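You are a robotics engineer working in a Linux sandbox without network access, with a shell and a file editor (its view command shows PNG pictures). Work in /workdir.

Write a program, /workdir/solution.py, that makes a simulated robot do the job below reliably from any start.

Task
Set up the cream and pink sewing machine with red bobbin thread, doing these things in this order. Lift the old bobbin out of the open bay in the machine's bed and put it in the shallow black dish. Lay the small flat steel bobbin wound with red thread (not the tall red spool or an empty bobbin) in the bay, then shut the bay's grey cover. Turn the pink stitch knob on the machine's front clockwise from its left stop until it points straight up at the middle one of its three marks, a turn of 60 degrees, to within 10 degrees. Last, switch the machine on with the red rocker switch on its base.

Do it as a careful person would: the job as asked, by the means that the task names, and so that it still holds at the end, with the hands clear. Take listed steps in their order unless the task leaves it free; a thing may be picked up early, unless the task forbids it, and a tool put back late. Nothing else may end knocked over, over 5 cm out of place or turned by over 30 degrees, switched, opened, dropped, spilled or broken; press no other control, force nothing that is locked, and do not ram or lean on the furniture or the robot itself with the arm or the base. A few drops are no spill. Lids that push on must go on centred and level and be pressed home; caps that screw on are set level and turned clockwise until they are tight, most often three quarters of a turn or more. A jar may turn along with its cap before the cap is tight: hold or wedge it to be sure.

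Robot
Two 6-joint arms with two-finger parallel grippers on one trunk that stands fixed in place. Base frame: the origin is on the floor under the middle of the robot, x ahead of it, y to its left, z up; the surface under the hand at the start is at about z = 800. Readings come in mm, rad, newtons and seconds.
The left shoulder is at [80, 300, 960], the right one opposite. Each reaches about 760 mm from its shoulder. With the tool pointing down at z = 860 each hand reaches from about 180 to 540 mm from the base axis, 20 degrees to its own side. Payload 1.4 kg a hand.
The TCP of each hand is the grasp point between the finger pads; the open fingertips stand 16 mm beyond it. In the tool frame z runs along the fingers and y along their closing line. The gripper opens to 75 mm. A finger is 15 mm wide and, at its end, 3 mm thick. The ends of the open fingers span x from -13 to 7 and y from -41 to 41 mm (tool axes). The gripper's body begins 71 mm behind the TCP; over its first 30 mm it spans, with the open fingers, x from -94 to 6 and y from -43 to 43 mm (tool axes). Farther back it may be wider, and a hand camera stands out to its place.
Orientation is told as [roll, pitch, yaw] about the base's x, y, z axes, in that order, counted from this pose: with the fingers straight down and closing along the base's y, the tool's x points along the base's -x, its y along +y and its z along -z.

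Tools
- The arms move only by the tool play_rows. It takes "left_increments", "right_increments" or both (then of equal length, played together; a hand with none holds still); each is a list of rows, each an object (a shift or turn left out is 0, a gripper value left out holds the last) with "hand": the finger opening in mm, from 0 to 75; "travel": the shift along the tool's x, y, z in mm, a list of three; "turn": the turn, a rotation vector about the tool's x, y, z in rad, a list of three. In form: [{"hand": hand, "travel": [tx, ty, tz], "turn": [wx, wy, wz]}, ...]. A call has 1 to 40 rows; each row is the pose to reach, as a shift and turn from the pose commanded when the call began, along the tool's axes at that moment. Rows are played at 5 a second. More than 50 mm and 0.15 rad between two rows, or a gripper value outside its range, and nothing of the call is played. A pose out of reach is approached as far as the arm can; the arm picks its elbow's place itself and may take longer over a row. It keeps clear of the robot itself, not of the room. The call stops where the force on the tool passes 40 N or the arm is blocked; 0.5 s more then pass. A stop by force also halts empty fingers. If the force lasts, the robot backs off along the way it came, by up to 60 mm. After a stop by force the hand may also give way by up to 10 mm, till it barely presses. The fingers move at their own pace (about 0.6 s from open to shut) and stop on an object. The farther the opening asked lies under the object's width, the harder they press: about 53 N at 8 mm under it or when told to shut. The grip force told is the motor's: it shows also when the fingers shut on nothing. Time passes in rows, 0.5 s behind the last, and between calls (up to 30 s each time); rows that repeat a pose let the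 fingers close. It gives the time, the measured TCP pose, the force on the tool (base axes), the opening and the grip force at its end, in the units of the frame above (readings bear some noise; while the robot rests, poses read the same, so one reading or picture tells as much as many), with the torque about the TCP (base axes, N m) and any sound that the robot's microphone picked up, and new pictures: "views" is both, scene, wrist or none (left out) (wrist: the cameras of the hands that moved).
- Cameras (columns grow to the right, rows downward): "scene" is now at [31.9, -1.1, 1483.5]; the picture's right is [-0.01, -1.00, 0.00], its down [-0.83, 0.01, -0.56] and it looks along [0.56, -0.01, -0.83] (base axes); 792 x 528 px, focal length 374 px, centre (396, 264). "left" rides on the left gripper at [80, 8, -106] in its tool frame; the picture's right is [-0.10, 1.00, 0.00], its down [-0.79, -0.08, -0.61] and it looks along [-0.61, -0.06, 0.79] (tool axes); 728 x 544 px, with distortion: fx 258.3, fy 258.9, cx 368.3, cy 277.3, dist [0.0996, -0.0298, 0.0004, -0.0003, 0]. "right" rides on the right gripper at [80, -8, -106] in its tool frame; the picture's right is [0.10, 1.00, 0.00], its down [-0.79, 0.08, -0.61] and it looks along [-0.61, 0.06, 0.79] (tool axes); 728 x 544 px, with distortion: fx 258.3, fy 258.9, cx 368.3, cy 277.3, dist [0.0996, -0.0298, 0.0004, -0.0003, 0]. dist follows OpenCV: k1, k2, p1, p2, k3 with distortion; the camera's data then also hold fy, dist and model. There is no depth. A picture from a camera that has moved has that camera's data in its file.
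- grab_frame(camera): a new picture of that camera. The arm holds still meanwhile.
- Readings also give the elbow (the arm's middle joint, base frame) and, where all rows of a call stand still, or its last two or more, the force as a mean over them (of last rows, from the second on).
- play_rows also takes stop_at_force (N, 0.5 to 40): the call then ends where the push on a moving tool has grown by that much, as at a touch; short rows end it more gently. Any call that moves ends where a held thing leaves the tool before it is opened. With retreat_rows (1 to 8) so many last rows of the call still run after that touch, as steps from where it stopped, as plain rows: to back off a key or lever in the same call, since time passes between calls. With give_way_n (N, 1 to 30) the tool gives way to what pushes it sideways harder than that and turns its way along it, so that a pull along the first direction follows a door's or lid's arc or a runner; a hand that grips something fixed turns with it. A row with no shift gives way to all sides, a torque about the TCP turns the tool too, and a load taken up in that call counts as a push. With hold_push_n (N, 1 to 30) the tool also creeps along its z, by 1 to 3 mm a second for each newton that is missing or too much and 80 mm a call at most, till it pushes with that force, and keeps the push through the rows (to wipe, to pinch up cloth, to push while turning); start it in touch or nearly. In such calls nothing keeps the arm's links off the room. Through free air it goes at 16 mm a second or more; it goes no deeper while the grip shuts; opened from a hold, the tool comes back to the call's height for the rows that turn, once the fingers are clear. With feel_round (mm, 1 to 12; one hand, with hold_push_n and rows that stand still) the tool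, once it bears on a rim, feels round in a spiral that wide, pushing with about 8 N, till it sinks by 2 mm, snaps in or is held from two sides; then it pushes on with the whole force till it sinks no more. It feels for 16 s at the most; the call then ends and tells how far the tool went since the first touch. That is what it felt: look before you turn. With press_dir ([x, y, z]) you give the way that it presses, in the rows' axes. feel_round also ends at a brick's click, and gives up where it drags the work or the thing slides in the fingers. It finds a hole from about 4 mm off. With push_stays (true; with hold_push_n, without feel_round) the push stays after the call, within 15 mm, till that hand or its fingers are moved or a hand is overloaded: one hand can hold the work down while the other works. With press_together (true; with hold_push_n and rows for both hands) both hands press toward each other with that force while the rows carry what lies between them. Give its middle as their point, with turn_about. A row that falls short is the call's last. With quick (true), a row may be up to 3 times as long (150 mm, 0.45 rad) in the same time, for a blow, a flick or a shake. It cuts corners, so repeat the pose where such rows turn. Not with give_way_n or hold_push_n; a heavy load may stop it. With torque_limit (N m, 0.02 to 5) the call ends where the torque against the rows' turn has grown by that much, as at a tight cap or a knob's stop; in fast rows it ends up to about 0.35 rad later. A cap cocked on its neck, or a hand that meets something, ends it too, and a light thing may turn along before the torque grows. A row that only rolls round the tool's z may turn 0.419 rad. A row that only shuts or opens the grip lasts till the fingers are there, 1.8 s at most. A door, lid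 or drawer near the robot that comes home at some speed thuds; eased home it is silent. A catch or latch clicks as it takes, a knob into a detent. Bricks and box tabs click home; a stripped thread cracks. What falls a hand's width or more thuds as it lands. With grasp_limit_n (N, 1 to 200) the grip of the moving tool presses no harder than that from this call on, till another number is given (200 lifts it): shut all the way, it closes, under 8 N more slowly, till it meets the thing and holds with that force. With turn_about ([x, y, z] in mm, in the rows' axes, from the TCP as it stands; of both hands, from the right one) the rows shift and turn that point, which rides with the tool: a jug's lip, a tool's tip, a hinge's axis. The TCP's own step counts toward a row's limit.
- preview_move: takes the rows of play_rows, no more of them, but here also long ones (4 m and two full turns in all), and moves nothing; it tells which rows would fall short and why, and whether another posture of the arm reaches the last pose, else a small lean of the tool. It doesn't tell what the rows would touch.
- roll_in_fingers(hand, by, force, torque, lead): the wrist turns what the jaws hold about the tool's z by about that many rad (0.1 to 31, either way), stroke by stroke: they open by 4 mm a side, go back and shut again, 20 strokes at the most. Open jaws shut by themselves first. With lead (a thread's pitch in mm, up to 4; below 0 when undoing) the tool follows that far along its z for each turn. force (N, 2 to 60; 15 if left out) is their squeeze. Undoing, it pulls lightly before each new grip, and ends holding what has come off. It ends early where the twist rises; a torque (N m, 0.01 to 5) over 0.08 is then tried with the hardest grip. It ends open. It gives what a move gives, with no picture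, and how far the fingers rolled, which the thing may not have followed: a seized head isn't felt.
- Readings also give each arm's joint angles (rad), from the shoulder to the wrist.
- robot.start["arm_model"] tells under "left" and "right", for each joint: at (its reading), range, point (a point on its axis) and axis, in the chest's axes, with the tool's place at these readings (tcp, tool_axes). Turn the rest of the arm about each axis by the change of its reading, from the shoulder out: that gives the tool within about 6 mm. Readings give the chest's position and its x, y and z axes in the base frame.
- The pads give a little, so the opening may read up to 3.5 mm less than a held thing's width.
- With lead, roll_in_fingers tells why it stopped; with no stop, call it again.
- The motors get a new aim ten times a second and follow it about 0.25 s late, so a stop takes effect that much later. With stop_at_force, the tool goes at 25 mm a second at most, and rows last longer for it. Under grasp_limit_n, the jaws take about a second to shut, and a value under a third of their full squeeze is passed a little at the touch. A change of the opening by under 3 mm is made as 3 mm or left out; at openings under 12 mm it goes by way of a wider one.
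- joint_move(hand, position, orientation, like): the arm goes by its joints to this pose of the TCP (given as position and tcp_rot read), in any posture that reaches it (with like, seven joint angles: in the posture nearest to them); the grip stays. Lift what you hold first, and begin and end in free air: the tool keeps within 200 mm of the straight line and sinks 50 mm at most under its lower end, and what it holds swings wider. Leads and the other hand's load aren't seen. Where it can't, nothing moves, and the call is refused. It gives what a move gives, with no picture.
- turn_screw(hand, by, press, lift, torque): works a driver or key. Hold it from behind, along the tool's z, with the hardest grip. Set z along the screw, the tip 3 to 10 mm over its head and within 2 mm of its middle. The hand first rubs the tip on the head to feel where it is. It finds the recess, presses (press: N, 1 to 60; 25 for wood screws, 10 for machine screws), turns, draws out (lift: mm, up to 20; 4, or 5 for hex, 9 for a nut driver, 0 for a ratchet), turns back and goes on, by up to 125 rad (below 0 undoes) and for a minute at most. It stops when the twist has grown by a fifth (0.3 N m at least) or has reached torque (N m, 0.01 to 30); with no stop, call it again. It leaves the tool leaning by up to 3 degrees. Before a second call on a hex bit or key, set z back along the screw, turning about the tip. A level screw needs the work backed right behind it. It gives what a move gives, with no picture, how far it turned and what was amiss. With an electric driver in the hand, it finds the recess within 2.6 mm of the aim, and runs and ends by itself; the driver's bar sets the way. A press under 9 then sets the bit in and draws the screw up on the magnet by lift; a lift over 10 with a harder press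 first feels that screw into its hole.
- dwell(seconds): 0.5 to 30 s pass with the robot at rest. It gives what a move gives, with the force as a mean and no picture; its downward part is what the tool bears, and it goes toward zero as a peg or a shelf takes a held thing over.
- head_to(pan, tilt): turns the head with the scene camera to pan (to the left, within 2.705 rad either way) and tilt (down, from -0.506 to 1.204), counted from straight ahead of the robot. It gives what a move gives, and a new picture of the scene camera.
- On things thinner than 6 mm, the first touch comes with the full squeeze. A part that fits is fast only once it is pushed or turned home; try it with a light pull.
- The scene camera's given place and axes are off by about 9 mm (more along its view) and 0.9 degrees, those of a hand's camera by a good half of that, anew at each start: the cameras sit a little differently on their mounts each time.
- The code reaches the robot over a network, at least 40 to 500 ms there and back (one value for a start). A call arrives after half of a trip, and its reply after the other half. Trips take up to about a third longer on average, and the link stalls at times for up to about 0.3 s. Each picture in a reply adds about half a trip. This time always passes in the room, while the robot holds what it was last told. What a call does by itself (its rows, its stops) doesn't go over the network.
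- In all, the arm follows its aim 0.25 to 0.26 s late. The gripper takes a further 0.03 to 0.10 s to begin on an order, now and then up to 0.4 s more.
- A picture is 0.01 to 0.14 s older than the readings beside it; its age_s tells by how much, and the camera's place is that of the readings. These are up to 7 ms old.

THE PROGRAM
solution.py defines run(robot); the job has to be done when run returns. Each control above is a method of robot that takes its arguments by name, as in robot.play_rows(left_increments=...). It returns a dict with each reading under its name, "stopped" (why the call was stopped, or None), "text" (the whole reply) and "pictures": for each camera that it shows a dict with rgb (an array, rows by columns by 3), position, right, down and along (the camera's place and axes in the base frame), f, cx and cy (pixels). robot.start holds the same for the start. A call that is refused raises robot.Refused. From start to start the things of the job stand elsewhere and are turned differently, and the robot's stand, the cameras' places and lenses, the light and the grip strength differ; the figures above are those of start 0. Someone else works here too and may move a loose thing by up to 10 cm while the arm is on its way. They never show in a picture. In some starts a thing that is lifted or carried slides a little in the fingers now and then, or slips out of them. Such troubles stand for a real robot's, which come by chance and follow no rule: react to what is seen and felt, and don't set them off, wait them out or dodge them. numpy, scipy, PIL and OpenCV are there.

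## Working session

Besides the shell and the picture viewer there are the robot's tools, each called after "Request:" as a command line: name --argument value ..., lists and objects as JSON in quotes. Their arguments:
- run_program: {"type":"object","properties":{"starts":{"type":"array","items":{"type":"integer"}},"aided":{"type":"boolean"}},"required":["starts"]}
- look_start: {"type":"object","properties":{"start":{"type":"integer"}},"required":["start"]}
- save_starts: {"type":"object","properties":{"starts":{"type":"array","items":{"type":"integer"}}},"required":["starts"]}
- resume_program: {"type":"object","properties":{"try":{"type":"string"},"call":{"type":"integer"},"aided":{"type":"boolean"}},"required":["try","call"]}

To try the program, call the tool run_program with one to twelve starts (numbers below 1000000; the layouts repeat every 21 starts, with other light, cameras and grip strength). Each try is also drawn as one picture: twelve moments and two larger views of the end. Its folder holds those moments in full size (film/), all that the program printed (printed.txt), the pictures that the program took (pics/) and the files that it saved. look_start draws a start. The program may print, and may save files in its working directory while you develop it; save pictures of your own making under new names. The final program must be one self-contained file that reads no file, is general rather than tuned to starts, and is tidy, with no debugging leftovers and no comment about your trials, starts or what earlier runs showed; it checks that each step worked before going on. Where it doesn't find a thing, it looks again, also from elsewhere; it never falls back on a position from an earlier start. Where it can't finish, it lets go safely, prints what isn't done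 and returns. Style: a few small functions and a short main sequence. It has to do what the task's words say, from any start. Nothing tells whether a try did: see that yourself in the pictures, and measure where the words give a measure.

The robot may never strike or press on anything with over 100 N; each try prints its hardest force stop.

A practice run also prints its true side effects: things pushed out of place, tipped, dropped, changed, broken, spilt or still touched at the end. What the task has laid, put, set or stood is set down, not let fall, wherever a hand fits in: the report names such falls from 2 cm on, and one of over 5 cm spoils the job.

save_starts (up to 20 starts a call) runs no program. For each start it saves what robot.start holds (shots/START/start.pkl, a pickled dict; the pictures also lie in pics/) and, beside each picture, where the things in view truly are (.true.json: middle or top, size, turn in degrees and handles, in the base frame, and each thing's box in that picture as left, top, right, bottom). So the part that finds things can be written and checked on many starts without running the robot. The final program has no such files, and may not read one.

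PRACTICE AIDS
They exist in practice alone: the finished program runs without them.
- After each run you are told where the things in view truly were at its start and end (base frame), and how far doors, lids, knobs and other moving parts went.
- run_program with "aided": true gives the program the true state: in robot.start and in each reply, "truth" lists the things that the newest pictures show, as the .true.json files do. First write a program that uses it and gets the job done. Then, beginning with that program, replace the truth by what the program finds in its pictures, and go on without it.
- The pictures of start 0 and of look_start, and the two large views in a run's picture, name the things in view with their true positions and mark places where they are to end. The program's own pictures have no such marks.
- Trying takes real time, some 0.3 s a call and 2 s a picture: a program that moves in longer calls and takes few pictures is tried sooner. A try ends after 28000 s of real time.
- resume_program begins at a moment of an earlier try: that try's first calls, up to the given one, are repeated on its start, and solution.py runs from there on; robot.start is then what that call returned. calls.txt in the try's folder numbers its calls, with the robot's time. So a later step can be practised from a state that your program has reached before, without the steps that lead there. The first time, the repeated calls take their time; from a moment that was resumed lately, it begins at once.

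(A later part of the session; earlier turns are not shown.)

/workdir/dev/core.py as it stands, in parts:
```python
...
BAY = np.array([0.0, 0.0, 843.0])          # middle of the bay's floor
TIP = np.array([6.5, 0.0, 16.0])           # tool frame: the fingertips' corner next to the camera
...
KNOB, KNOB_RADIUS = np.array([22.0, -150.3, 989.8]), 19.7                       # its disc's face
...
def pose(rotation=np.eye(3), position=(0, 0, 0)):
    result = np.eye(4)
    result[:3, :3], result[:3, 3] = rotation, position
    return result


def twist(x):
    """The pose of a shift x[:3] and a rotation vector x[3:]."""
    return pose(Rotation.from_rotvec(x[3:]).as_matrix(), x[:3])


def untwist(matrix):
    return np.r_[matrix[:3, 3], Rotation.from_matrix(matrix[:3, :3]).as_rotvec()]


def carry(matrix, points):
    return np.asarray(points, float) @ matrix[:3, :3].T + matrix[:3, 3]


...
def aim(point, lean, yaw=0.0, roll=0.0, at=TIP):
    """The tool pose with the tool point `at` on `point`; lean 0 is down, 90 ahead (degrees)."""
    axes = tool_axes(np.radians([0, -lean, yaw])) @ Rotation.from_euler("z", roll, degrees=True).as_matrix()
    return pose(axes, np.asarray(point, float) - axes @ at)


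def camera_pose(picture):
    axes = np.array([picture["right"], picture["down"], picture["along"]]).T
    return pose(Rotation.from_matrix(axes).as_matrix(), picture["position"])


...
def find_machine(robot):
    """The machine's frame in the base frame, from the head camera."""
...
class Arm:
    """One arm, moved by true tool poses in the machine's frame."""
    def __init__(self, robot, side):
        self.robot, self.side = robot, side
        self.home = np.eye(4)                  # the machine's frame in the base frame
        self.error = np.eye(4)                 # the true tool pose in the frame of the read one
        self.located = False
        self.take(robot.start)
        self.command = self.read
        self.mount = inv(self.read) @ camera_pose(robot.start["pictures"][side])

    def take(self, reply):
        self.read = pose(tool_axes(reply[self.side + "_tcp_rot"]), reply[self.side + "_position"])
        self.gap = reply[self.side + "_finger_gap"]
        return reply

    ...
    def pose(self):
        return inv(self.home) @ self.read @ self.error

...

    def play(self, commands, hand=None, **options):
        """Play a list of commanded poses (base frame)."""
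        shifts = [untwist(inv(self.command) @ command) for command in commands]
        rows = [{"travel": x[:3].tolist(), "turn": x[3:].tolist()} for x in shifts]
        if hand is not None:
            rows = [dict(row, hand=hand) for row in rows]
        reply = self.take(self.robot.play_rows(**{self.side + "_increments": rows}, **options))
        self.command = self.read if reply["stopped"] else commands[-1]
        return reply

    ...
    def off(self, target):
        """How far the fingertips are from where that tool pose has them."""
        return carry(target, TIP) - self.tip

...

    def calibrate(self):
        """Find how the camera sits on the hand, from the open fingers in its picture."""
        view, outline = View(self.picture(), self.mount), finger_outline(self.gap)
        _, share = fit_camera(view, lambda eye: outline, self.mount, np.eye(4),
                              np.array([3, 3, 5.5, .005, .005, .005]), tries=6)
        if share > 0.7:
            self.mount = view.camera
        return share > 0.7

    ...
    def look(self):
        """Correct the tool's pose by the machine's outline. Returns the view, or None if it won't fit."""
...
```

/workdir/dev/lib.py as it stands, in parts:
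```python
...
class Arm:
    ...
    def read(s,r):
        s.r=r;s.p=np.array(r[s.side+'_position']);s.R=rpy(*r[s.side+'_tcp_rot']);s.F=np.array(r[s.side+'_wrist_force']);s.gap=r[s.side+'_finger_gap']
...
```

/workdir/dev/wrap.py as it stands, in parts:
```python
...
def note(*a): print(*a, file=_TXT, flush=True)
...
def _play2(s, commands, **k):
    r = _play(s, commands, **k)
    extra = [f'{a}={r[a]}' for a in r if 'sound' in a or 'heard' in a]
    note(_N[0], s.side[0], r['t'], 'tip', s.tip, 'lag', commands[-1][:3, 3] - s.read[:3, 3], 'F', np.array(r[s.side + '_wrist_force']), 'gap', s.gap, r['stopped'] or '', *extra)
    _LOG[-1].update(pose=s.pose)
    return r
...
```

View /workdir/dev/a.png

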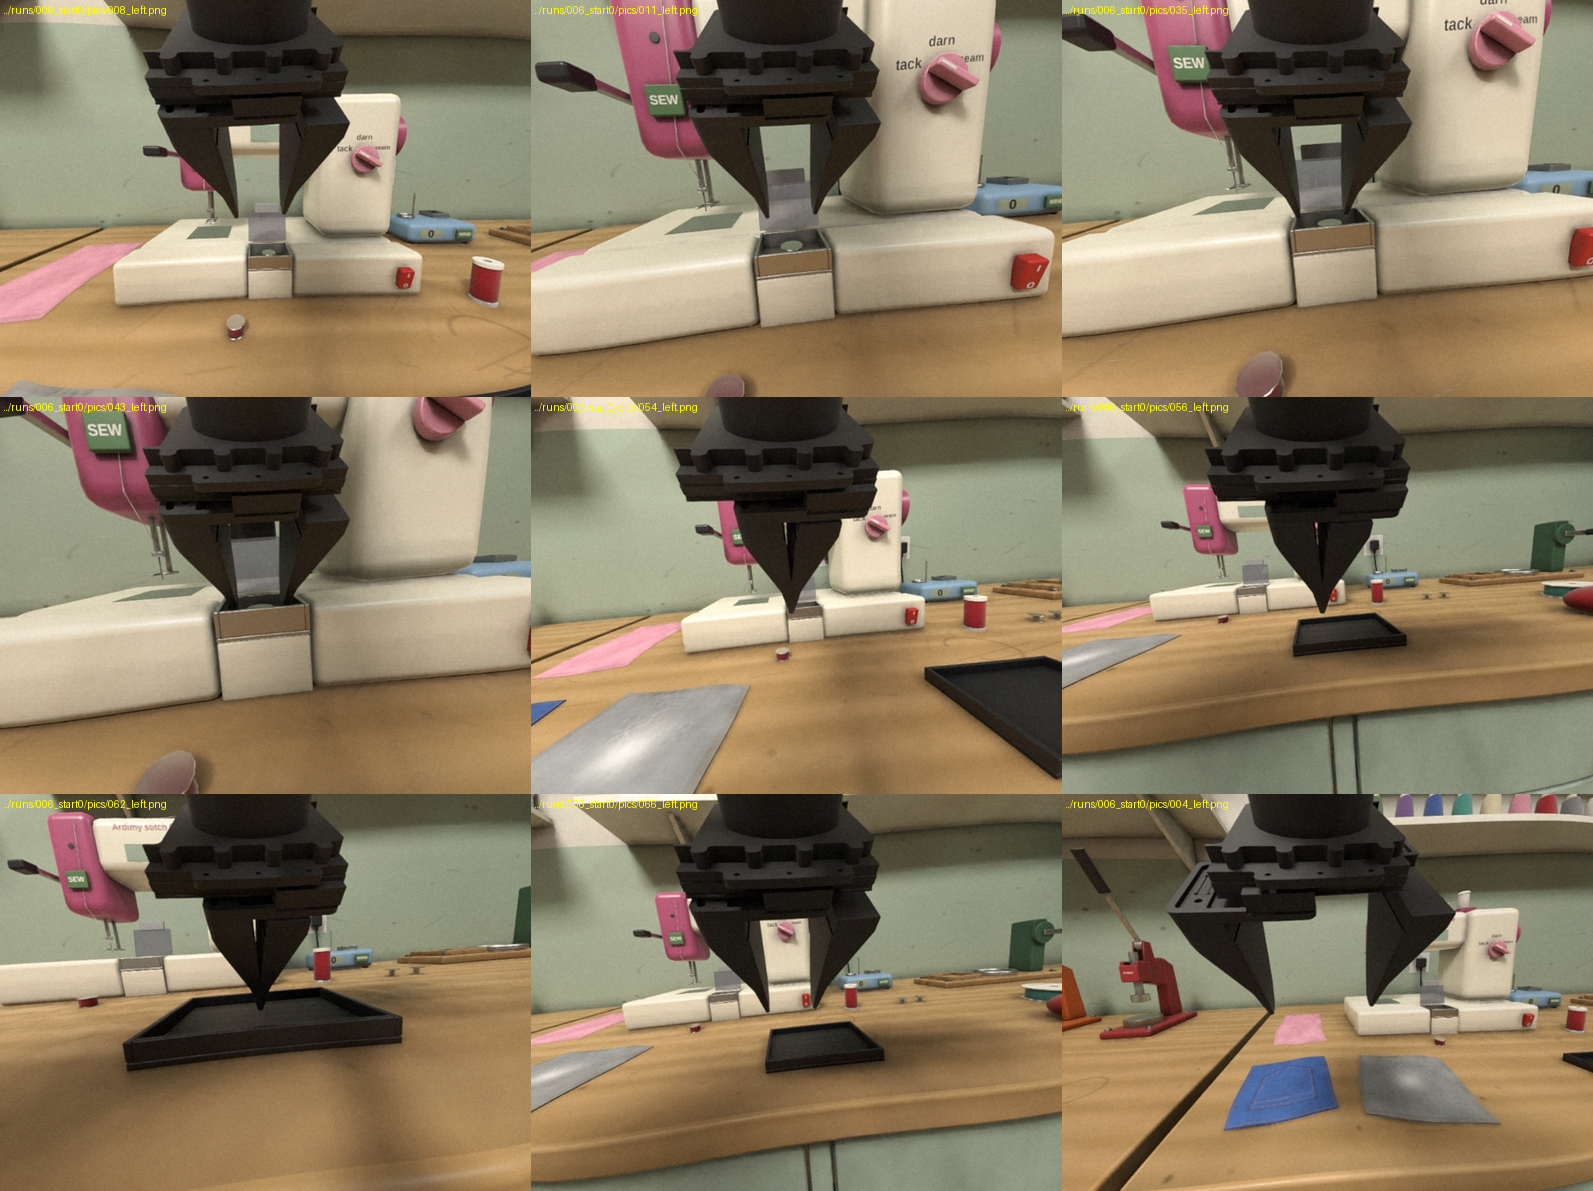

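```bash
cd /workdir/dev; cp core.py core_v1.py; python - <<'E'
s=open('core.py').read()
a=s.index("        self.command = self.read\n        self.mount")
s=s.replace("        self.command = self.read\n        self.mount","        self.mount")
a=s.index("    def play(self, commands"); b=s.index("    def calibrate")
s=s[:a]+'''    def rows(self, poses):
        shifts = [untwist(self.error @ inv(self.pose) @ p @ inv(self.error)) for p in poses]
        return [{"travel": x[:3].tolist(), "turn": x[3:].tolist()} for x in shifts]

    def reaches(self, poses):
        reply = self.robot.preview_move(**{self.side + "_increments": self.rows(poses)})
        return "short" not in reply["text"]

    def play(self, poses, hand=None, **options):
        rows = [row if hand is None else dict(row, hand=hand) for row in self.rows(poses)]
        return self.take(self.robot.play_rows(**{self.side + "_increments": rows}, **options))

    def move(self, target, pace=25.0, **options):
        """Go straight to a pose at about `pace` mm a row; friction leaves the tool some mm off."""
        x = untwist(inv(self.pose) @ target)
        count = int(min(37, np.ceil(1.3 * max(norm(x[:3]) / pace, norm(x[3:]) / 0.11, 0.1))))
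        t = np.minimum(np.arange(1, count + 3) / count, 1)
        t -= 0.3 * np.sin(2 * np.pi * t) / (2 * np.pi)
        return self.play([self.pose @ twist(x * share) for share in t], **options)

    def settle(self, target, within=1.0):
        """Ask again and again for what the tool lacks of a pose, till friction gives."""
        for _ in range(8):
            if np.all(abs(carry(target, TIP) - self.tip) < within):
                break
            self.move(target)

    def creep(self, target, step=6.0):
        """Go to a pose in short steps, each of which makes up for the last one's miss."""
        start = self.pose
        x = untwist(inv(start) @ target)
        count = int(norm(x[:3]) / step) + 1
        for i in range(1, count + 1):
            self.move(start @ twist(x * i / count))

    def grip(self, gap, force=200):
        return self.play([self.pose] * 2, hand=gap, grasp_limit_n=force)

    def picture(self):
        return self.play([self.pose], views="wrist")["pictures"][self.side]

'''+s[b:]
s=s.replace('''def camera_pose(picture):''','''def shifted(matrix, x=0.0, y=0.0, z=0.0):
    return pose(position=(x, y, z)) @ matrix


def camera_pose(picture):''')
open('core.py','w').write(s)
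w=open('wrap.py').read()
w=w.replace("""'lag', commands[-1][:3, 3] - s.read[:3, 3],""","""'miss', s.tip - carry(commands[-1], TIP), 'q3', r[s.side + '_joint angles'][3],""")
w=w.replace("""r['stopped'] or '', *extra)""","""r['stopped'] or '', 'SHORT' if 'out of reach' in r['text'] else '', *extra)""")
w=w.replace("""extra = [f'{a}={r[a]}' for a in r if 'sound' in a or 'heard' in a]""","""extra = [l for l in r['text'].split('\\n') if not l.startswith(('t:', 'left_', 'right_', 'chest', 'head', 'left joints', 'right joints', 'truth')) and 'out of reach' not in l]""")
open('wrap.py','w').write(w)
E
cat > e4.py <<'E'


def begin(robot):
    L,R=Arm(robot,'left'),Arm(robot,'right')
    R.move(aim([340,-430,930],42));L.move(aim([340,330,930],42))
    note('cal',L.calibrate(),R.calibrate())
    L.home=R.home=find_machine(robot);note(untwist(L.home))
    return L,R
def lean_for(arm, point, leans, margins):
    for lean in leans:
        if arm.reaches([aim(np.add(point,m),lean) for m in margins]): break
    note('lean',lean)
    return lean
def run(robot):
    L,R=begin(robot)
    tr={t['name']:np.array(t['centre']) for t in robot.start['truth'] if 'centre' in t}
    o=tr['fitted bobbin']*[1,1,0]; red=tr['red bobbin']-o; dish=tr['coin dish']-o
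    L.move(aim([-110,20,930],43),hand=34);L.look()
    lb=lean_for(L,BAY,range(38,56,3),[(0,0,35),(28,0,35)])
    L.move(aim([-20,0,890],lb));L.look()
    T=aim([1,0,845],lb);H=shifted(T,z=26)
    L.settle(H);L.look();L.settle(H);L.creep(T);L.look()
    L.grip(0,20);L.look()
    held=carry(inv(L.pose),[0,0,848.75]);note('held',held)
    L.creep(shifted(T,z=32));L.look()
    L.move(aim([-80,0,880],lb))
    ld=lean_for(L,[dish[0],dish[1],805],range(min(lb,41),0,-5),[(0,0,60),(-15,0,0)])
    L.move(aim([dish[0],dish[1],850],ld));L.look()
    t=np.radians(lb-ld)
    T=aim([dish[0],dish[1],804.5+5.75*np.cos(t)+10.5*np.sin(t)],ld,at=held)
    L.creep(T,10);L.look();L.grip(34);L.move(shifted(T,z=50));L.look()
    lr=lean_for(L,[red[0],red[1],801],range(min(lb,41),0,-5),[(0,0,60),(-15,0,0)])
    T=aim([red[0]+1,red[1],801.5],lr)
    L.move(shifted(T,z=70),hand=45);L.look()
    H=shifted(T,z=25);L.move(H);L.look();L.settle(H);L.creep(T);L.look();L.grip(0,20);L.look()
    held=carry(inv(L.pose),red);note('held',held)
    L.move(shifted(T,z=75));L.look()
    t=np.radians(lb-lr)
    T=aim([0,0,843.5+5.75*np.cos(t)+10.5*np.sin(t)],lb,at=held);H=shifted(T,z=30)
    L.move(shifted(H,x=-50,z=8));L.look();L.move(H);L.look();L.settle(H);L.creep(T);L.look()
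    L.grip(32);L.creep(H);L.look()
    # cover
    G=np.array([3,0,10.])
    arc=lambda a:aim([22-55*np.cos(np.radians(a)),0,862+55*np.sin(np.radians(a))],65,at=G)
    T=arc(100.5);L.move(shifted(T,x=-35),hand=70);L.look();L.settle(shifted(T,x=-20));L.look();L.creep(T);L.look()
    L.grip(0,8);L.look()
    for a in range(90,40,-10): L.move(arc(a))
    L.look();L.grip(70);L.look();L.grip(0,8)
    for a in (40,30,20,10,0): L.move(arc(a))
    L.look();L.grip(70);L.move(aim([-60,0,900],45));L.look()
    L.move(aim([-200,250,930],45))
    # knob
    K=lambda x,r:aim([x,KNOB[1],KNOB[2]],90,roll=r,at=[0,0,16])
    R.move(aim([-130,-200,980],60),hand=30);R.look()
    R.move(K(-40,0));R.look();R.move(K(-10,-60));R.look();R.settle(K(0,-60));R.look();R.creep(K(19,-60));R.look()
    R.grip(0,15);R.look()
    for r in(-45,-30,-15,0): R.move(K(19,r));R.look()
    R.grip(30);R.move(K(-30,0));R.look()
    S=lambda x:aim([x,-180.4,838],50,at=[-7.7,0,15.7])
    R.move(shifted(S(-70),z=30),hand=0);R.look();R.move(S(-50));R.look();R.settle(S(-45));R.look()
    for x in (-40,-35,-31,-28,-26,-26): R.move(S(x));R.look()
    R.move(shifted(S(-70),z=30));R.look()
E
cat core.py e4.py wrap.py > ../solution.py
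```

```text
(no output)
```

Request:
run_program --starts '[0]' --aided true

```text
start 0: the program ran to its end; ended at 241 s after 188 calls; force stops 0; side effects: red bobbin was dragged, not carried; picture: runs/007_start0/film.png
truly, at the start (base frame, mm): fitted bobbin middle [640.0, 40.0, 849.0], turned 90.0 degrees; coin dish top [440.0, -130.0, 804.0], turned 90.0 degrees; red bobbin middle [567.0, 83.0, 806.0], turned 25.0 degrees; bobbin bay top [640.0, 40.0, 843.0], turned -90.0 degrees; bobbin cover middle [669.0, 40.0, 896.0], turned to 100.0 degrees (shut 0.0, open 100.0); stitch dial middle [663.0, -110.0, 990.0], turned to 0.0 degrees (shut 0.0, open 120.0); sewing machine power switch middle [612.0, -140.0, 829.0], turned to -12.0 degrees (shut -12.0, open 12.0); denim pocket middle [461.0, 382.0, 801.0], its own corners [[535.0, 324.0, 801.0], [518.0, 451.0, 801.0], [390.0, 439.0, 801.0], [408.0, 312.0, 801.0]], 100% lying open; worn knee panel middle [452.0, 203.0, 801.0], its own corners [[511.0, 121.0, 801.0], [531.0, 258.0, 801.0], [396.0, 282.0, 801.0], [376.0, 146.0, 801.0]], 100% lying open; coin dish middle [440.0, -130.0, 807.0], turned 90.0 degrees; pin cushion middle [441.0, -501.0, 819.0]; red thread spool middle [605.0, -240.0, 827.0], turned -90.0 degrees; empty bobbin middle [615.0, -360.0, 806.0], turned -90.0 degrees; sewing bench upper left drawer middle [515.0, -405.0, 689.0], slid to 0.0 (shut 0.0, open 328.0); sewing bench upper far left drawer middle [515.0, 185.0, 689.0], slid to 0.0 (shut 0.0, open 328.0); presser foot lever middle [672.0, 192.0, 1000.0], turned to 0.2 degrees (shut 0.0, open 50.0)
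truly, at the end (base frame, mm): fitted bobbin middle [445.0, -129.0, 810.0], turned 89.0 degrees; coin dish top [440.0, -130.0, 804.0], turned 90.0 degrees; red bobbin middle [593.0, 147.0, 806.0], turned 24.0 degrees; bobbin bay top [641.0, 40.0, 843.0], turned -90.0 degrees; bobbin cover middle [643.0, 40.0, 890.0], turned to 54.3 degrees (shut 0.0, open 100.0); stitch dial middle [664.0, -110.0, 990.0], turned to 50.3 degrees (shut 0.0, open 120.0); sewing machine power switch middle [613.0, -140.0, 831.0], turned to 12.0 degrees (shut -12.0, open 12.0); red thread spool middle [605.0, -240.0, 827.0], turned -90.0 degrees; coin dish middle [440.0, -130.0, 807.0], turned 90.0 degrees; worn knee panel middle [452.0, 203.0, 801.0], its own corners [[511.0, 121.0, 801.0], [531.0, 258.0, 801.0], [396.0, 282.0, 801.0], [376.0, 146.0, 801.0]], 100% lying open; denim pocket middle [461.0, 382.0, 801.0], its own corners [[535.0, 324.0, 801.0], [518.0, 451.0, 801.0], [390.0, 439.0, 801.0], [408.0, 312.0, 801.0]], 100% lying open; sewing machine middle [726.0, 35.0, 952.0], turned -90.0 degrees; sewing machine handwheel middle [736.0, -183.0, 1030.0], turned to 0.1 degrees (shut 0.0, open 360.0); empty bobbin middle [615.0, -360.0, 806.0], turned -90.0 degrees; presser foot lever middle [673.0, 192.0, 999.0], turned to 0.8 degrees (shut 0.0, open 50.0); sewing machine sew key middle [678.0, 142.0, 990.0], slid to -0.0 (shut 0.0, open 3.0)
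truly, parts that move: bobbin cover turns from 0 (shut) to 100 (open) degrees: 100 at the start, 50.4 to 100 on the way, 54.3 at the end; stitch dial turns from 0 (shut) to 120 (open) degrees: 0 at the start, 0 to 60.1 on the way, 50.3 at the end; sewing machine power switch turns from -12 (shut) to 12 (open) degrees: -12 at the start, -12 to 12 on the way, 12 at the end; sewing bench upper left drawer slides from 0 (shut) to 328 (open) mm: 0 at the start, 0 to 0 on the way, 0 at the end; sewing bench upper far left drawer slides from 0 (shut) to 328 (open) mm: 0 at the start, 0 to 0 on the way, 0 at the end; presser foot lever turns from 0 (shut) to 50 (open) degrees: 0.2 at the start, 0.2 to 0.8 on the way, 0.8 at the end; sewing machine sew key slides from 0 (shut) to 3 (open) mm: -0 at the start, -0 to -0 on the way, -0 at the end; sewing machine needle bar slides from 0 (shut) to 12 (open) mm: -0 at the start, -0 to -0 on the way, -0 at the end
```

```bash
cd /workdir; cut -c1-170 runs/007_start0/trace.txt | sed -e 's/\.0,/,/g; s/\.0\]/]/g; s/  */ /g' | head -150
```

```text
1 r 2.8 tip [ 339. -429.4 929.9] miss [-1. 0.6 -0.1] q3 2.318 F [ 1.8 -1. 1.5] gap 75.0 
2 l 5.6 tip [340.2 330. 931.6] miss [0.2 0. 1.6] q3 2.433 F [ 2.3 -1.2 0.5] gap 75.0 
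3 l 6.3 tip [340.1 330. 931.5] miss [-0.1 0. -0.1] q3 2.433 F [ 1.6 -0.1 2.1] gap 75.0 
4 r 7.2 tip [ 338.9 -429.5 929.8] miss [-0.1 -0.1 -0.1] q3 2.318 F [ 0.4 -0.3 0.2] gap 75.0 
cal True True
[629.5 39.3 0. 0. 0. 0. ]
6 l 12.8 tip [-109.8 20.5 933.7] miss [0.2 0.5 3.7] q3 1.452 F [-2.1 1.5 -0.2] gap 34.4 
7 l 13.5 tip [-109.8 20.4 933.7] miss [-0. -0.1 0. ] q3 1.454 F [-1. 2. 0.7] gap 34.4 
7 l LOOK True tip [-124.5 16.9 938.9] moved [-14.8 -3.5 5.2] att [ -5.4 -44.7 4.6] fit[640, 40, 849]t0 red[567, 83, 806]t0 cover=100.0 dial=0.0 switch
lean 50
13 l 16.2 tip [-26.2 -2.1 889.8] miss [-6.2 -2.1 -0.2] q3 1.012 F [-6.1 4. 1. ] gap 34.4 
14 l 17.0 tip [-26.2 -2.1 889.8] miss [0. 0. 0.] q3 1.012 F [-5.6 3.3 -0.3] gap 34.4 
14 l LOOK True tip [-26.2 -2.8 890. ] moved [-0.1 -0.8 0.2] att [ -0.1 -50. -0.2] fit[640, 40, 849]t0 red[567, 83, 806]t0 cover=100.0 dial=0.0 switch=-12.
15 l 18.4 tip [ 5.7 1.1 873.7] miss [4.7 1.1 2.7] q3 0.806 F [-7.2 4.3 -0.7] gap 34.4 
16 l 19.6 tip [ 3.2 0.2 871.5] miss [2.2 0.2 0.5] q3 0.799 F [ 1. -0.7 0.7] gap 34.4 
17 l 20.7 tip [ -0.5 1.6 863.9] miss [-1.5 1.6 -7.1] q3 0.831 F [ 7.5 -4.1 0.3] gap 34.4 
18 l 21.9 tip [ 0.4 -0.4 867.1] miss [-0.6 -0.4 -3.9] q3 0.82 F [12.7 -6.3 0.5] gap 34.4 
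19 l 23.1 tip [ 0.2 1.2 866.3] miss [-0.8 1.2 -4.7] q3 0.817 F [-0.8 0. -1.4] gap 34.4 
20 l 24.2 tip [ -0. -0.8 868.6] miss [-1. -0.8 -2.4] q3 0.829 F [ 6. -3. -0.1] gap 34.4 
21 l 25.4 tip [ 0.4 -0.5 868.8] miss [-0.6 -0.5 -2.2] q3 0.826 F [ 1.1 0.6 -1.6] gap 34.4 
22 l 26.5 tip [ 1.6 -0.1 873.6] miss [ 0.6 -0.1 2.6] q3 0.831 F [ 1.3 -1.1 -2.5] gap 34.4 
23 l 27.3 tip [ 1.7 -0.1 873.7] miss [ 0.1 -0. 0.1] q3 0.831 F [ 2. -1.1 -1.4] gap 34.4 
23 l LOOK True tip [ 2.3 2. 872.9] moved [ 0.7 2. -0.7] att [ -0.5 -50.1 0.5] fit[640, 40, 849]t0 red[567, 83, 806]t0 cover=100.0 dial=0.0 switch=-12.
24 l 28.5 tip [ 1.4 0.9 872.9] miss [0.4 0.9 1.9] q3 0.833 F [ 4.6 -2.9 -1.2] gap 34.4 
25 l 29.7 tip [ 1.6 0.4 874.1] miss [0.6 0.4 3.1] q3 0.827 F [ 3. -1.4 0.4] gap 34.4 
26 l 30.8 tip [ 0.7 -0.4 872.7] miss [-0.3 -0.4 1.7] q3 0.834 F [ 4.7 -3. 0. ] gap 34.4 
27 l 32.0 tip [ 1.8 -0.3 876.5] miss [ 0.8 -0.3 5.5] q3 0.81 F [-10.8 6.3 -1.7] gap 34.4 
28 l 33.1 tip [ 2.8 -0.6 876.9] miss [ 1.8 -0.6 5.9] q3 0.819 F [ 1.8 -1.1 2.5] gap 34.4 
29 l 34.3 tip [ 1.8 0.1 872.9] miss [0.8 0.1 1.9] q3 0.822 F [-3.2 2.5 0.3] gap 34.4 
30 l 35.5 tip [ 1.4 -0.1 872.6] miss [ 0.4 -0.1 1.6] q3 0.824 F [-0.3 0.7 1.5] gap 34.4 
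31 l 36.6 tip [ -0.2 0.8 869.2] miss [-1.2 0.8 -1.8] q3 0.836 F [-0.3 0.1 0.9] gap 34.4 
32 l 37.8 tip [ -0. 0.5 866.5] miss [-0.1 -0.1 2.1] q3 0.843 F [-0.3 -0.3 1.9] gap 34.4 
33 l 38.9 tip [ -0.6 0.8 856.7] miss [-0.9 0.3 -2.8] q3 0.864 F [-4.6 3.2 1.4] gap 34.4 
34 l 40.1 tip [ 0.4 -0.3 854. ] miss [-0.1 -0.6 -0.7] q3 0.869 F [ 0.6 -0.1 1. ] gap 34.4 
35 l 41.2 tip [ 1.4 -0.3 852.5] miss [ 0.6 -0.4 2.6] q3 0.874 F [-0.7 0.6 1.3] gap 34.4 
36 l 42.4 tip [ 1.1 -0.3 844.6] miss [ 0.1 -0.3 -0.4] q3 0.892 F [-0.5 -0.3 1.5] gap 34.4 
37 l 43.2 tip [ 1.1 -0.2 844.5] miss [-0. 0. -0.1] q3 0.892 F [-0.3 -0.7 2.2] gap 34.4 
37 l LOOK True tip [ 1.8 0.6 845. ] moved [0.7 0.9 0.4] att [ -0.1 -49.9 0.2] fit[640, 40, 849]t0 red[567, 83, 806]t0 cover=100.0 dial=0.0 switch=-12.0
38 l 45.3 tip [ 2.3 1.9 842.3] miss [ 0.5 1.3 -2.7] q3 0.904 F [ 5.1 -3.3 1.3] gap 19.5 
39 l 46.4 tip [ 2. -0.1 842.2] miss [-0.4 -2. -0. ] q3 0.908 F [ 5.6 -2.6 0.4] gap 19.5 
39 l LOOK True tip [ 1.8 0.6 842.3] moved [-0.5 -1.3 0. ] att [ 0.2 -50.2 0.1] fit[641, 41, 849]t0 red[567, 83, 806]t0 cover=100.0 dial=0.0 switch=-12.
held [ 2.7 -0.5 10.5]
40 l 47.8 tip [ 1. 1.2 844.2] miss [-0.6 0.7 -3.8] q3 0.894 F [ 9.1 -4.2 1. ] gap 19.5 
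41 l 49.0 tip [ -0.1 1.2 845.3] miss [-1.7 0.8 -8.6] q3 0.89 F [11.5 -5.9 0.2] gap 19.5 
42 l 50.5 tip [ 1.5 1.9 857.2] miss [ 0.1 1.6 -2.4] q3 0.866 F [12.9 -7. -0.9] gap 19.5 
43 l 52.1 tip [ 0.8 1.8 864.2] miss [-0.5 1.6 -1.3] q3 0.834 F [-9. 6. -1.8] gap 19.5 
44 l 53.5 tip [ 0.7 -1.3 869. ] miss [-0.4 -1.4 -2.2] q3 0.831 F [ 5.5 -2.9 -2.1] gap 19.5 
45 l 54.9 tip [ 1.8 0.5 879.3] miss [0.8 0.5 2.3] q3 0.82 F [ 1.5 -0.8 -2. ] gap 19.5 
46 l 55.8 tip [ 1.6 0.9 880.7] miss [-0.2 0.4 1.4] q3 0.817 F [11.4 -7. -0.4] gap 19.5 
46 l LOOK True tip [ 0.8 -1.6 879.8] moved [-1. -2.1 0.5] att [ -0.5 -50.3 0.1] fit[640, 38, 886]t0 red[567, 83, 806]t0 cover=100.0 dial=0.0 switch=-12.
47 l 58.1 tip [-79.6 -1.4 877.7] miss [ 0.4 -1.4 -2.3] q3 1.41 F [ 8.4 -5.7 -0.7] gap 19.5 
lean 41
49 l 61.4 tip [-198.1 -172.6 863.4] miss [ 1.9 -2.6 13.4] q3 0.714 F [-5.2 10.3 -1.1] gap 19.5 
50 l 62.2 tip [-198.1 -172.6 863. ] miss [-0. -0.1 -0.4] q3 0.712 F [ 0.2 -0.5 0.9] gap 19.5 
50 l LOOK True tip [-201.4 -176.4 858.1] moved [-3.4 -3.8 -5.3] att [ -1.6 -40.5 1.4] fit[442, -136, 863]t9 red[567, 83, 806]t0 cover=100.0 dial=0.0 switch
51 l 63.5 tip [-202.4 -176. 848.6] miss [-1.3 -0.8 -0.7] q3 0.75 F [-8.1 13.3 -1.8] gap 19.5 
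52 l 64.7 tip [-201.1 -173.8 838. ] miss [-0.4 0.2 -2.5] q3 0.798 F [-6. 8.7 -0.8] gap 19.5 
53 l 65.8 tip [-199.9 -173.3 833.1] miss [ 0.4 -0.4 1.4] q3 0.826 F [ 3.1 -6.7 0.7] gap 19.5 
54 l 67.0 tip [-200.4 -172.5 823.6] miss [-0.4 -0.8 0.8] q3 0.867 F [-1.3 1.6 0.8] gap 19.5 
55 l 69.2 tip [-200.5 -169.9 814. ] miss [-0.9 0.7 0. ] q3 0.89 F [0.2 0.8 0.6] gap 19.5 
56 l 70.3 tip [-199. -171.5 809.5] miss [ 0.3 -2. 4.3] q3 0.883 F [-1.8 2.9 2. ] gap 19.5 
57 l 71.1 tip [-197.4 -169.8 807.3] miss [ 1.6 1.7 -2.1] q3 0.892 F [-4.6 8.4 0.9] gap 19.5 
57 l LOOK True tip [-195.5 -170.7 806.2] moved [ 3.5 0.8 -3.3] att [ 0.3 -41.4 0.2] fit[445, -130, 814]t9 red[567, 83, 806]t0 cover=100.0 dial=0.0 switch
58 l 72.1 tip [-195.6 -170.4 806.3] miss [-0.1 0.3 0.1] q3 0.89 F [-1.7 4.3 0.7] gap 33.6 
59 l 73.7 tip [-201.2 -164. 838.2] miss [ -1.9 5.4 -16.9] q3 0.826 F [ 0.3 0.7 -2. ] gap 33.6 
60 l 74.4 tip [-201.1 -164.1 838.3] miss [ 0.1 -0.1 0.1] q3 0.826 F [-0.5 0.4 -1. ] gap 33.6 
60 l LOOK True tip [-201. -163.8 837.2] moved [ 0.2 0.3 -1.1] att [ 2. -40.4 -1. ] fit[445, -129, 810]t0 red[567, 83, 806]t0 cover=100.0 dial=0.0 switch
lean 41
62 l 78.1 tip [-74.7 40.8 871.8] miss [-2.7 -2.2 0.3] q3 1.292 F [ 2.3 -1.4 -0.1] gap 44.5 
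63 l 78.9 tip [-74.6 40.9 871.8] miss [0.1 0.1 0. ] q3 1.292 F [ 2.2 -1.1 -0.6] gap 44.5 
63 l LOOK True tip [-73.9 44.5 878.3] moved [0.8 3.7 6.5] att [ -0.3 -41.1 -0.4] fit[445, -129, 810]t0 red[567, 83, 806]t0 cover=100.0 dial=0.0 switch=-12.0
64 l 80.5 tip [-65.5 39.3 843. ] miss [ 6.5 -3.7 16.5] q3 1.361 F [-0.3 -0.3 0.3] gap 44.5 
65 l 81.2 tip [-65.5 39.3 842.8] miss [ 0. 0. -0.2] q3 1.361 F [-1.3 -0.8 1.3] gap 44.5 
65 l LOOK True tip [-65.6 39.9 843.4] moved [-0. 0.5 0.4] att [ -1.7 -43.1 0.8] fit[445, -129, 810]t0 red[593, 147, 806]t0 cover=100.0 dial=0.0 switch=-
66 l 82.5 tip [-72. 43.4 825.9] miss [ 0. 0.4 -0.6] q3 1.368 F [ 1.3 -0.7 2.8] gap 44.5 
67 l 83.6 tip [-72.4 43. 821.4] miss [-0.4 -0.3 0.4] q3 1.368 F [-2.4 1.4 2.7] gap 44.5 
68 l 84.8 tip [-71.7 43.2 817. ] miss [ 0.3 -0. 0.9] q3 1.377 F [-0.1 0. 1.9] gap 44.5 
69 l 85.9 tip [-71.9 43.8 809.1] miss [ 0. 0.6 -2.2] q3 1.393 F [-0.2 0.5 1.4] gap 44.5 
70 l 87.1 tip [-72. 43.4 807.8] miss [0. 0.3 1.4] q3 1.395 F [-3. 2. 1.8] gap 44.5 
71 l 88.3 tip [-72.4 43.2 801.7] miss [-0.4 0.2 0.2] q3 1.395 F [-0.7 0.7 1.9] gap 44.5 
72 l 89.0 tip [-72.4 43.3 801.6] miss [ 0. 0.1 -0.1] q3 1.395 F [-1.3 0. 1.4] gap 44.5 
72 l LOOK True tip [-71.5 44.6 799.2] moved [ 0.9 1.4 -2.5] att [ 0.2 -41.2 -0.1] fit[445, -129, 810]t0 red[593, 147, 806]t0 cover=100.0 dial=0.0 switch=-
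73 l 92.7 tip [-71.4 44.6 797.8] miss [ 0.1 0. -1.4] q3 1.393 F [-3.5 1.8 1.6] gap 0.0 
74 l 93.4 tip [-71.4 44.6 797.8] miss [0. 0. 0.] q3 1.393 F [-3. 2. 0.7] gap 0.0 
74 l LOOK True tip [-71.4 44.1 798. ] moved [ 0. -0.5 0.2] att [ 0.1 -41.2 0.5] fit[445, -129, 810]t0 red[593, 147, 806]t0 cover=100.0 dial=0.0 switch=-
held [ 2.5 -1.1 8.9]
75 l 95.4 tip [-76.6 45.7 859.4] miss [ -4.6 2.7 -17.1] q3 1.271 F [ 0.6 -0.3 -2.1] gap 0.0 
76 l 96.2 tip [-76.5 45.6 859.5] miss [ 0.1 -0.1 0.1] q3 1.271 F [ 0. -0.2 -2.2] gap 0.0 
76 l LOOK True tip [-76.4 46.9 859.9] moved [0.2 1.1 0.4] att [ 1.2 -39. -0.4] fit[445, -129, 810]t0 red[593, 147, 806]t0 cover=100.0 dial=0.0 switch=-12.
77 l 97.8 tip [-47.9 1.4 896.3] miss [-0.7 0.3 15.2] q3 1.215 F [-4.6 3. -0.1] gap 0.0 
78 l 98.6 tip [-47.9 1.3 896.3] miss [-0. -0.1 0. ] q3 1.215 F [-5. 4. -0.3] gap 0.0 
78 l LOOK True tip [-48.2 0.6 900.4] moved [-0.3 -0.8 4.1] att [ -1.4 -51.1 1.2] fit[445, -129, 810]t0 red[593, 147, 806]t0 cover=100.0 dial=0.0 switch=-
79 l 100.4 tip [ 5.8 -1.4 875.8] miss [ 3. -2.5 2.6] q3 0.798 F [-5.5 2.1 0.2] gap 0.0 
80 l 101.2 tip [ 5.8 -1.4 875.8] miss [0. 0. 0.] q3 0.798 F [-5.6 2.9 -0.2] gap 0.0 
80 l LOOK True tip [ 5.3 -2.8 875.1] moved [-0.5 -1.5 -0.7] att [ -0.1 -51. -0.1] fit[445, -129, 810]t0 red[593, 147, 806]t0 cover=100.0 dial=0.0 switch=-
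81 l 102.4 tip [ 3.9 -0.1 872. ] miss [ 1.1 -1.2 -1.2] q3 0.796 F [ 2.5 -1.4 0.8] gap 0.0 
82 l 103.6 tip [ 2.4 1.7 870.4] miss [-0.5 0.6 -2.8] q3 0.794 F [-2.5 -0.1 0.4] gap 0.0 
83 l 104.7 tip [ 2. 1.4 868.1] miss [-0.9 0.4 -5.1] q3 0.808 F [ 3.7 -2.6 -0.4] gap 0.0 
84 l 105.9 tip [ 2.2 1.2 868.4] miss [-0.7 0.2 -4.8] q3 0.806 F [-0.1 -1.6 -1.3] gap 0.0 
85 l 107.0 tip [ 1.8 1.8 869.1] miss [-1. 0.7 -4.1] q3 0.822 F [-1.5 0.9 -3.1] gap 0.0 
86 l 108.2 tip [ 2.2 1.4 872. ] miss [-0.6 0.3 -1.2] q3 0.82 F [ 1.1 0.7 -1.4] gap 0.0 
87 l 109.3 tip [ 3.8 0.6 875.4] miss [ 1. -0.5 2.2] q3 0.806 F [-0.4 -0.3 -1.4] gap 0.0 
88 l 110.5 tip [ 3.5 0.6 875.2] miss [ 0.7 -0.5 2. ] q3 0.813 F [ 7.2 -3.8 0. ] gap 0.0 
89 l 111.7 tip [ 2.3 1.3 870. ] miss [-1.1 0.6 0.2] q3 0.836 F [ 5.1 -3.2 -0.3] gap 0.0 
90 l 112.8 tip [ 4. 0.2 870.5] miss [ 0.7 -0.5 5.9] q3 0.836 F [ 1.8 -1. 0.3] gap 0.0 
91 l 114.0 tip [ 5.4 -0.4 868.5] miss [ 2.2 -1.3 9.3] q3 0.848 F [-1.5 0.7 1.3] gap 0.0 
92 l 115.1 tip [ 4.3 0.6 856.7] miss [ 1.2 -0.3 2.8] q3 0.867 F [-0.5 0.9 0.8] gap 0.0 
93 l 116.3 tip [ 2.4 1.8 847.8] miss [-0.5 0.8 -0.7] q3 0.888 F [0.1 0.8 1.2] gap 0.0 
94 l 117.5 tip [ 2. 2.3 842.4] miss [-0.8 1.2 -0.8] q3 0.888 F [-1.8 0.7 1.7] gap 0.0 
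95 l 118.2 tip [ 2. 2.3 842.4] miss [0. 0. 0.] q3 0.888 F [-1.1 1.2 2.3] gap 0.0 
95 l LOOK True tip [ 2. 2.6 842. ] moved [ 0. 0.3 -0.4] att [ 0.4 -49.6 -0.2] fit[445, -129, 810]t0 red[593, 147, 806]t0 cover=100.0 dial=0.0 switch=-
96 l 119.4 tip [ 3.8 2.2 841.8] miss [ 1.7 -0.4 -0.2] q3 0.897 F [ 1.7 -1.8 2.3] gap 31.9 
97 l 120.6 tip [ 3.7 1.8 842. ] miss [ 0.1 -0.2 -5. ] q3 0.897 F [-1.8 0.9 0. ] gap 31.9 
98 l 121.8 tip [ 1.1 3.1 845.8] miss [-2.4 1.2 -6.4] q3 0.866 F [-5.4 2.5 -0.8] gap 31.9 
99 l 122.9 tip [ 1.5 2.9 849.9] miss [-1.8 1.2 -7.6] q3 0.852 F [-0.8 0.7 -2.6] gap 31.9 
100 l 124.1 tip [ 3.4 1.5 862.4] miss [ 0.2 0. -0.3] q3 0.853 F [ 1.6 -1.4 -1.6] gap 31.9 
101 l 125.2 tip [ 3.5 1.5 864.8] miss [ 0.5 0.2 -3.1] q3 0.838 F [ 0.1 -0.6 -2.5] gap 31.9 
102 l 126.4 tip [ 4.3 -0.2 881.1] miss [ 1.5 -1.3 7.9] q3 0.773 F [ 5.5 -2.3 0.8] gap 31.9 
103 l 127.2 tip [ 4.5 0.3 881.3] miss [0.2 0.5 0.2] q3 0.773 F [ 6.1 -3.4 -0.1] gap 31.9 
103 l LOOK True tip [ 5.6 1.4 880.7] moved [ 1.3 1.6 -0.5] att [ -0.2 -50.4 0.1] fit[445, -129, 810]t0 red[593, 147, 806]t0 cover=100.0 dial=0.0 switch=
104 l 129.0 tip [ -0.1 1.3 907.9] miss [-1.1 1.3 -2.5] q3 1.274 F [ 3.8 -2.7 -0.9] gap 69.9 
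105 l 129.7 tip [ -0.1 1.2 907.9] miss [-0. -0.1 0. ] q3 1.274 F [ 4.5 -1.5 -1.2] gap 69.9 
105 l LOOK True tip [ -1.6 4.2 910.3] moved [-1.4 2.8 2.4] att [ -2.6 -65.2 2.6] fit[445, -129, 810]t0 red[593, 147, 806]t0 cover=100.0 dial=0.0 switch=
106 l 131.0 tip [ 16.7 -2.3 932.3] miss [ 0.7 -2.3 21.9] q3 1.134 F [-4.9 3.4 0.5] gap 69.9 
107 l 132.3 tip [ 13.7 0.1 907.5] miss [-2.3 0.1 -2.9] q3 1.127 F [-5. 2.3 0.3] gap 69.9 
108 l 133.5 tip [ 15.5 0.9 907.1] miss [-0.5 0.9 -3.3] q3 1.119 F [-6.2 3.5 -0.3] gap 69.9 
109 l 134.7 tip [ 16.3 0.5 908.2] miss [ 0.3 0.5 -2.2] q3 1.119 F [-3.7 2. 0.2] gap 69.9 
110 l 135.8 tip [ 16.8 -0.8 908.3] miss [ 0.8 -0.8 -2. ] q3 1.124 F [ 0.9 -0.8 0.4] gap 69.9 
111 l 137.0 tip [ 15.4 -0.1 907.2] miss [-0.6 -0.1 -3.2] q3 1.119 F [-2.9 2.1 -0.8] gap 69.9 
112 l 138.1 tip [ 16.3 -0.2 909.1] miss [ 0.3 -0.2 -1.3] q3 1.119 F [ 2.2 -1.2 1.2] gap 69.9 
113 l 139.3 tip [ 16.3 0. 909.1] miss [ 0.3 0. -1.3] q3 1.121 F [ 3. -2.7 0.9] gap 69.9 
114 l 140.0 tip [ 16.3 0. 909.1] miss [0. 0. 0.] q3 1.121 F [ 3.7 -3.4 -0.4] gap 69.9 
114 l LOOK True tip [ 15.7 -3.3 912. ] moved [-0.6 -3.4 2.9] att [ 2.2 -64.3 -1.9] fit[445, -129, 810]t0 red[593, 147, 806]t0 cover=100.0 dial=0.0 switch=
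115 l 141.7 tip [ 18.5 -2.3 915.8] miss [-2.2 0.2 4.2] q3 1.105 F [-6. 2. -0.9] gap 69.9 
116 l 142.9 tip [ 27.1 -1.7 918. ] miss [ 1.3 -0. 6.9] q3 1.063 F [-6.6 3. 0.5] gap 69.9 
117 l 144.0 tip [ 28.7 -0.9 907.8] miss [-2.2 -0.1 -3. ] q3 1.052 F [-7.4 3.7 -0.6] gap 69.9 
118 l 145.2 tip [ 37.8 -0.4 912.5] miss [ 1.8 -0.4 2.1] q3 1.0 F [-6.7 3.3 0.2] gap 69.9 
119 l 145.9 tip [ 37.9 -0.4 912.5] miss [ 0.1 -0. 0. ] q3 1.0 F [-5.4 3. -0.1] gap 69.9 
119 l LOOK True tip [ 38.2 0.5 913.9] moved [0.4 0.9 1.5] att [ -0.6 -65.3 0. ] fit[445, -129, 810]t0 red[593, 147, 806]t0 cover=100.0 dial=0.0 switch=-12
120 l 149.5 tip [ 38.3 0.8 913.9] miss [0.1 0.3 0. ] q3 1.0 F [-6.2 2.7 0.6] gap 39.9 
121 l 150.2 tip [ 38.3 0.8 913.9] miss [0. 0. 0.] q3 1.0 F [-5.6 2.5 -0.5] gap 39.9 
121 l LOOK True tip [ 38.1 0.6 913.9] moved [-0.2 -0.2 -0. ] att [ -0.4 -65.2 0.1] fit[445, -129, 810]t0 red[593, 147, 806]t0 cover=100.0 dial=0.0 switch=
122 l 151.5 tip [ 34.3 -1.5 913.7] miss [ 8.3 -1.5 2.4] q3 1.077 F [ 6.9 -4. 0.6] gap 39.7 
123 l 152.6 tip [ 18.6 -1.5 914.1] miss [ 2.2 -1.5 3.7] q3 1.159 F [ 3.4 -0.5 0.3] gap 39.7 
124 l 153.8 tip [ 7.2 -1.4 911.8] miss [ 0.1 -1.4 3.9] q3 1.23 F [ 2.9 -0.9 1.5] gap 39.9 
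125 l 155.0 tip [ 0.2 -0.6 908.7] miss [ 1.7 -0.6 4.8] q3 1.288 F [ 5.6 -2.8 1.7] gap 39.9 
126 l 156.1 tip [-10.1 -1.1 902.1] miss [-0.7 -1.1 3.7] q3 1.351 F [ 2.9 -1. 2.8] gap 39.9 
127 l 156.9 tip [-10.1 -1.1 902.1] miss [ 0. -0. 0.] q3 1.351 F [ 2.7 -2.1 2.8] gap 39.9 
127 l LOOK True tip [ -8.9 0.1 902.3] moved [1.2 1.2 0.1] att [ -2. -65.7 2.9] fit[445, -129, 810]t0 red[593, 147, 806]t0 cover=51.0 dial=0.0 switch=-12.
128 l 158.1 tip [-15.8 4.3 892.3] miss [ -6.9 4.3 -10. ] q3 1.363 F [ 0.9 -0.1 0.8] gap 69.7 
```

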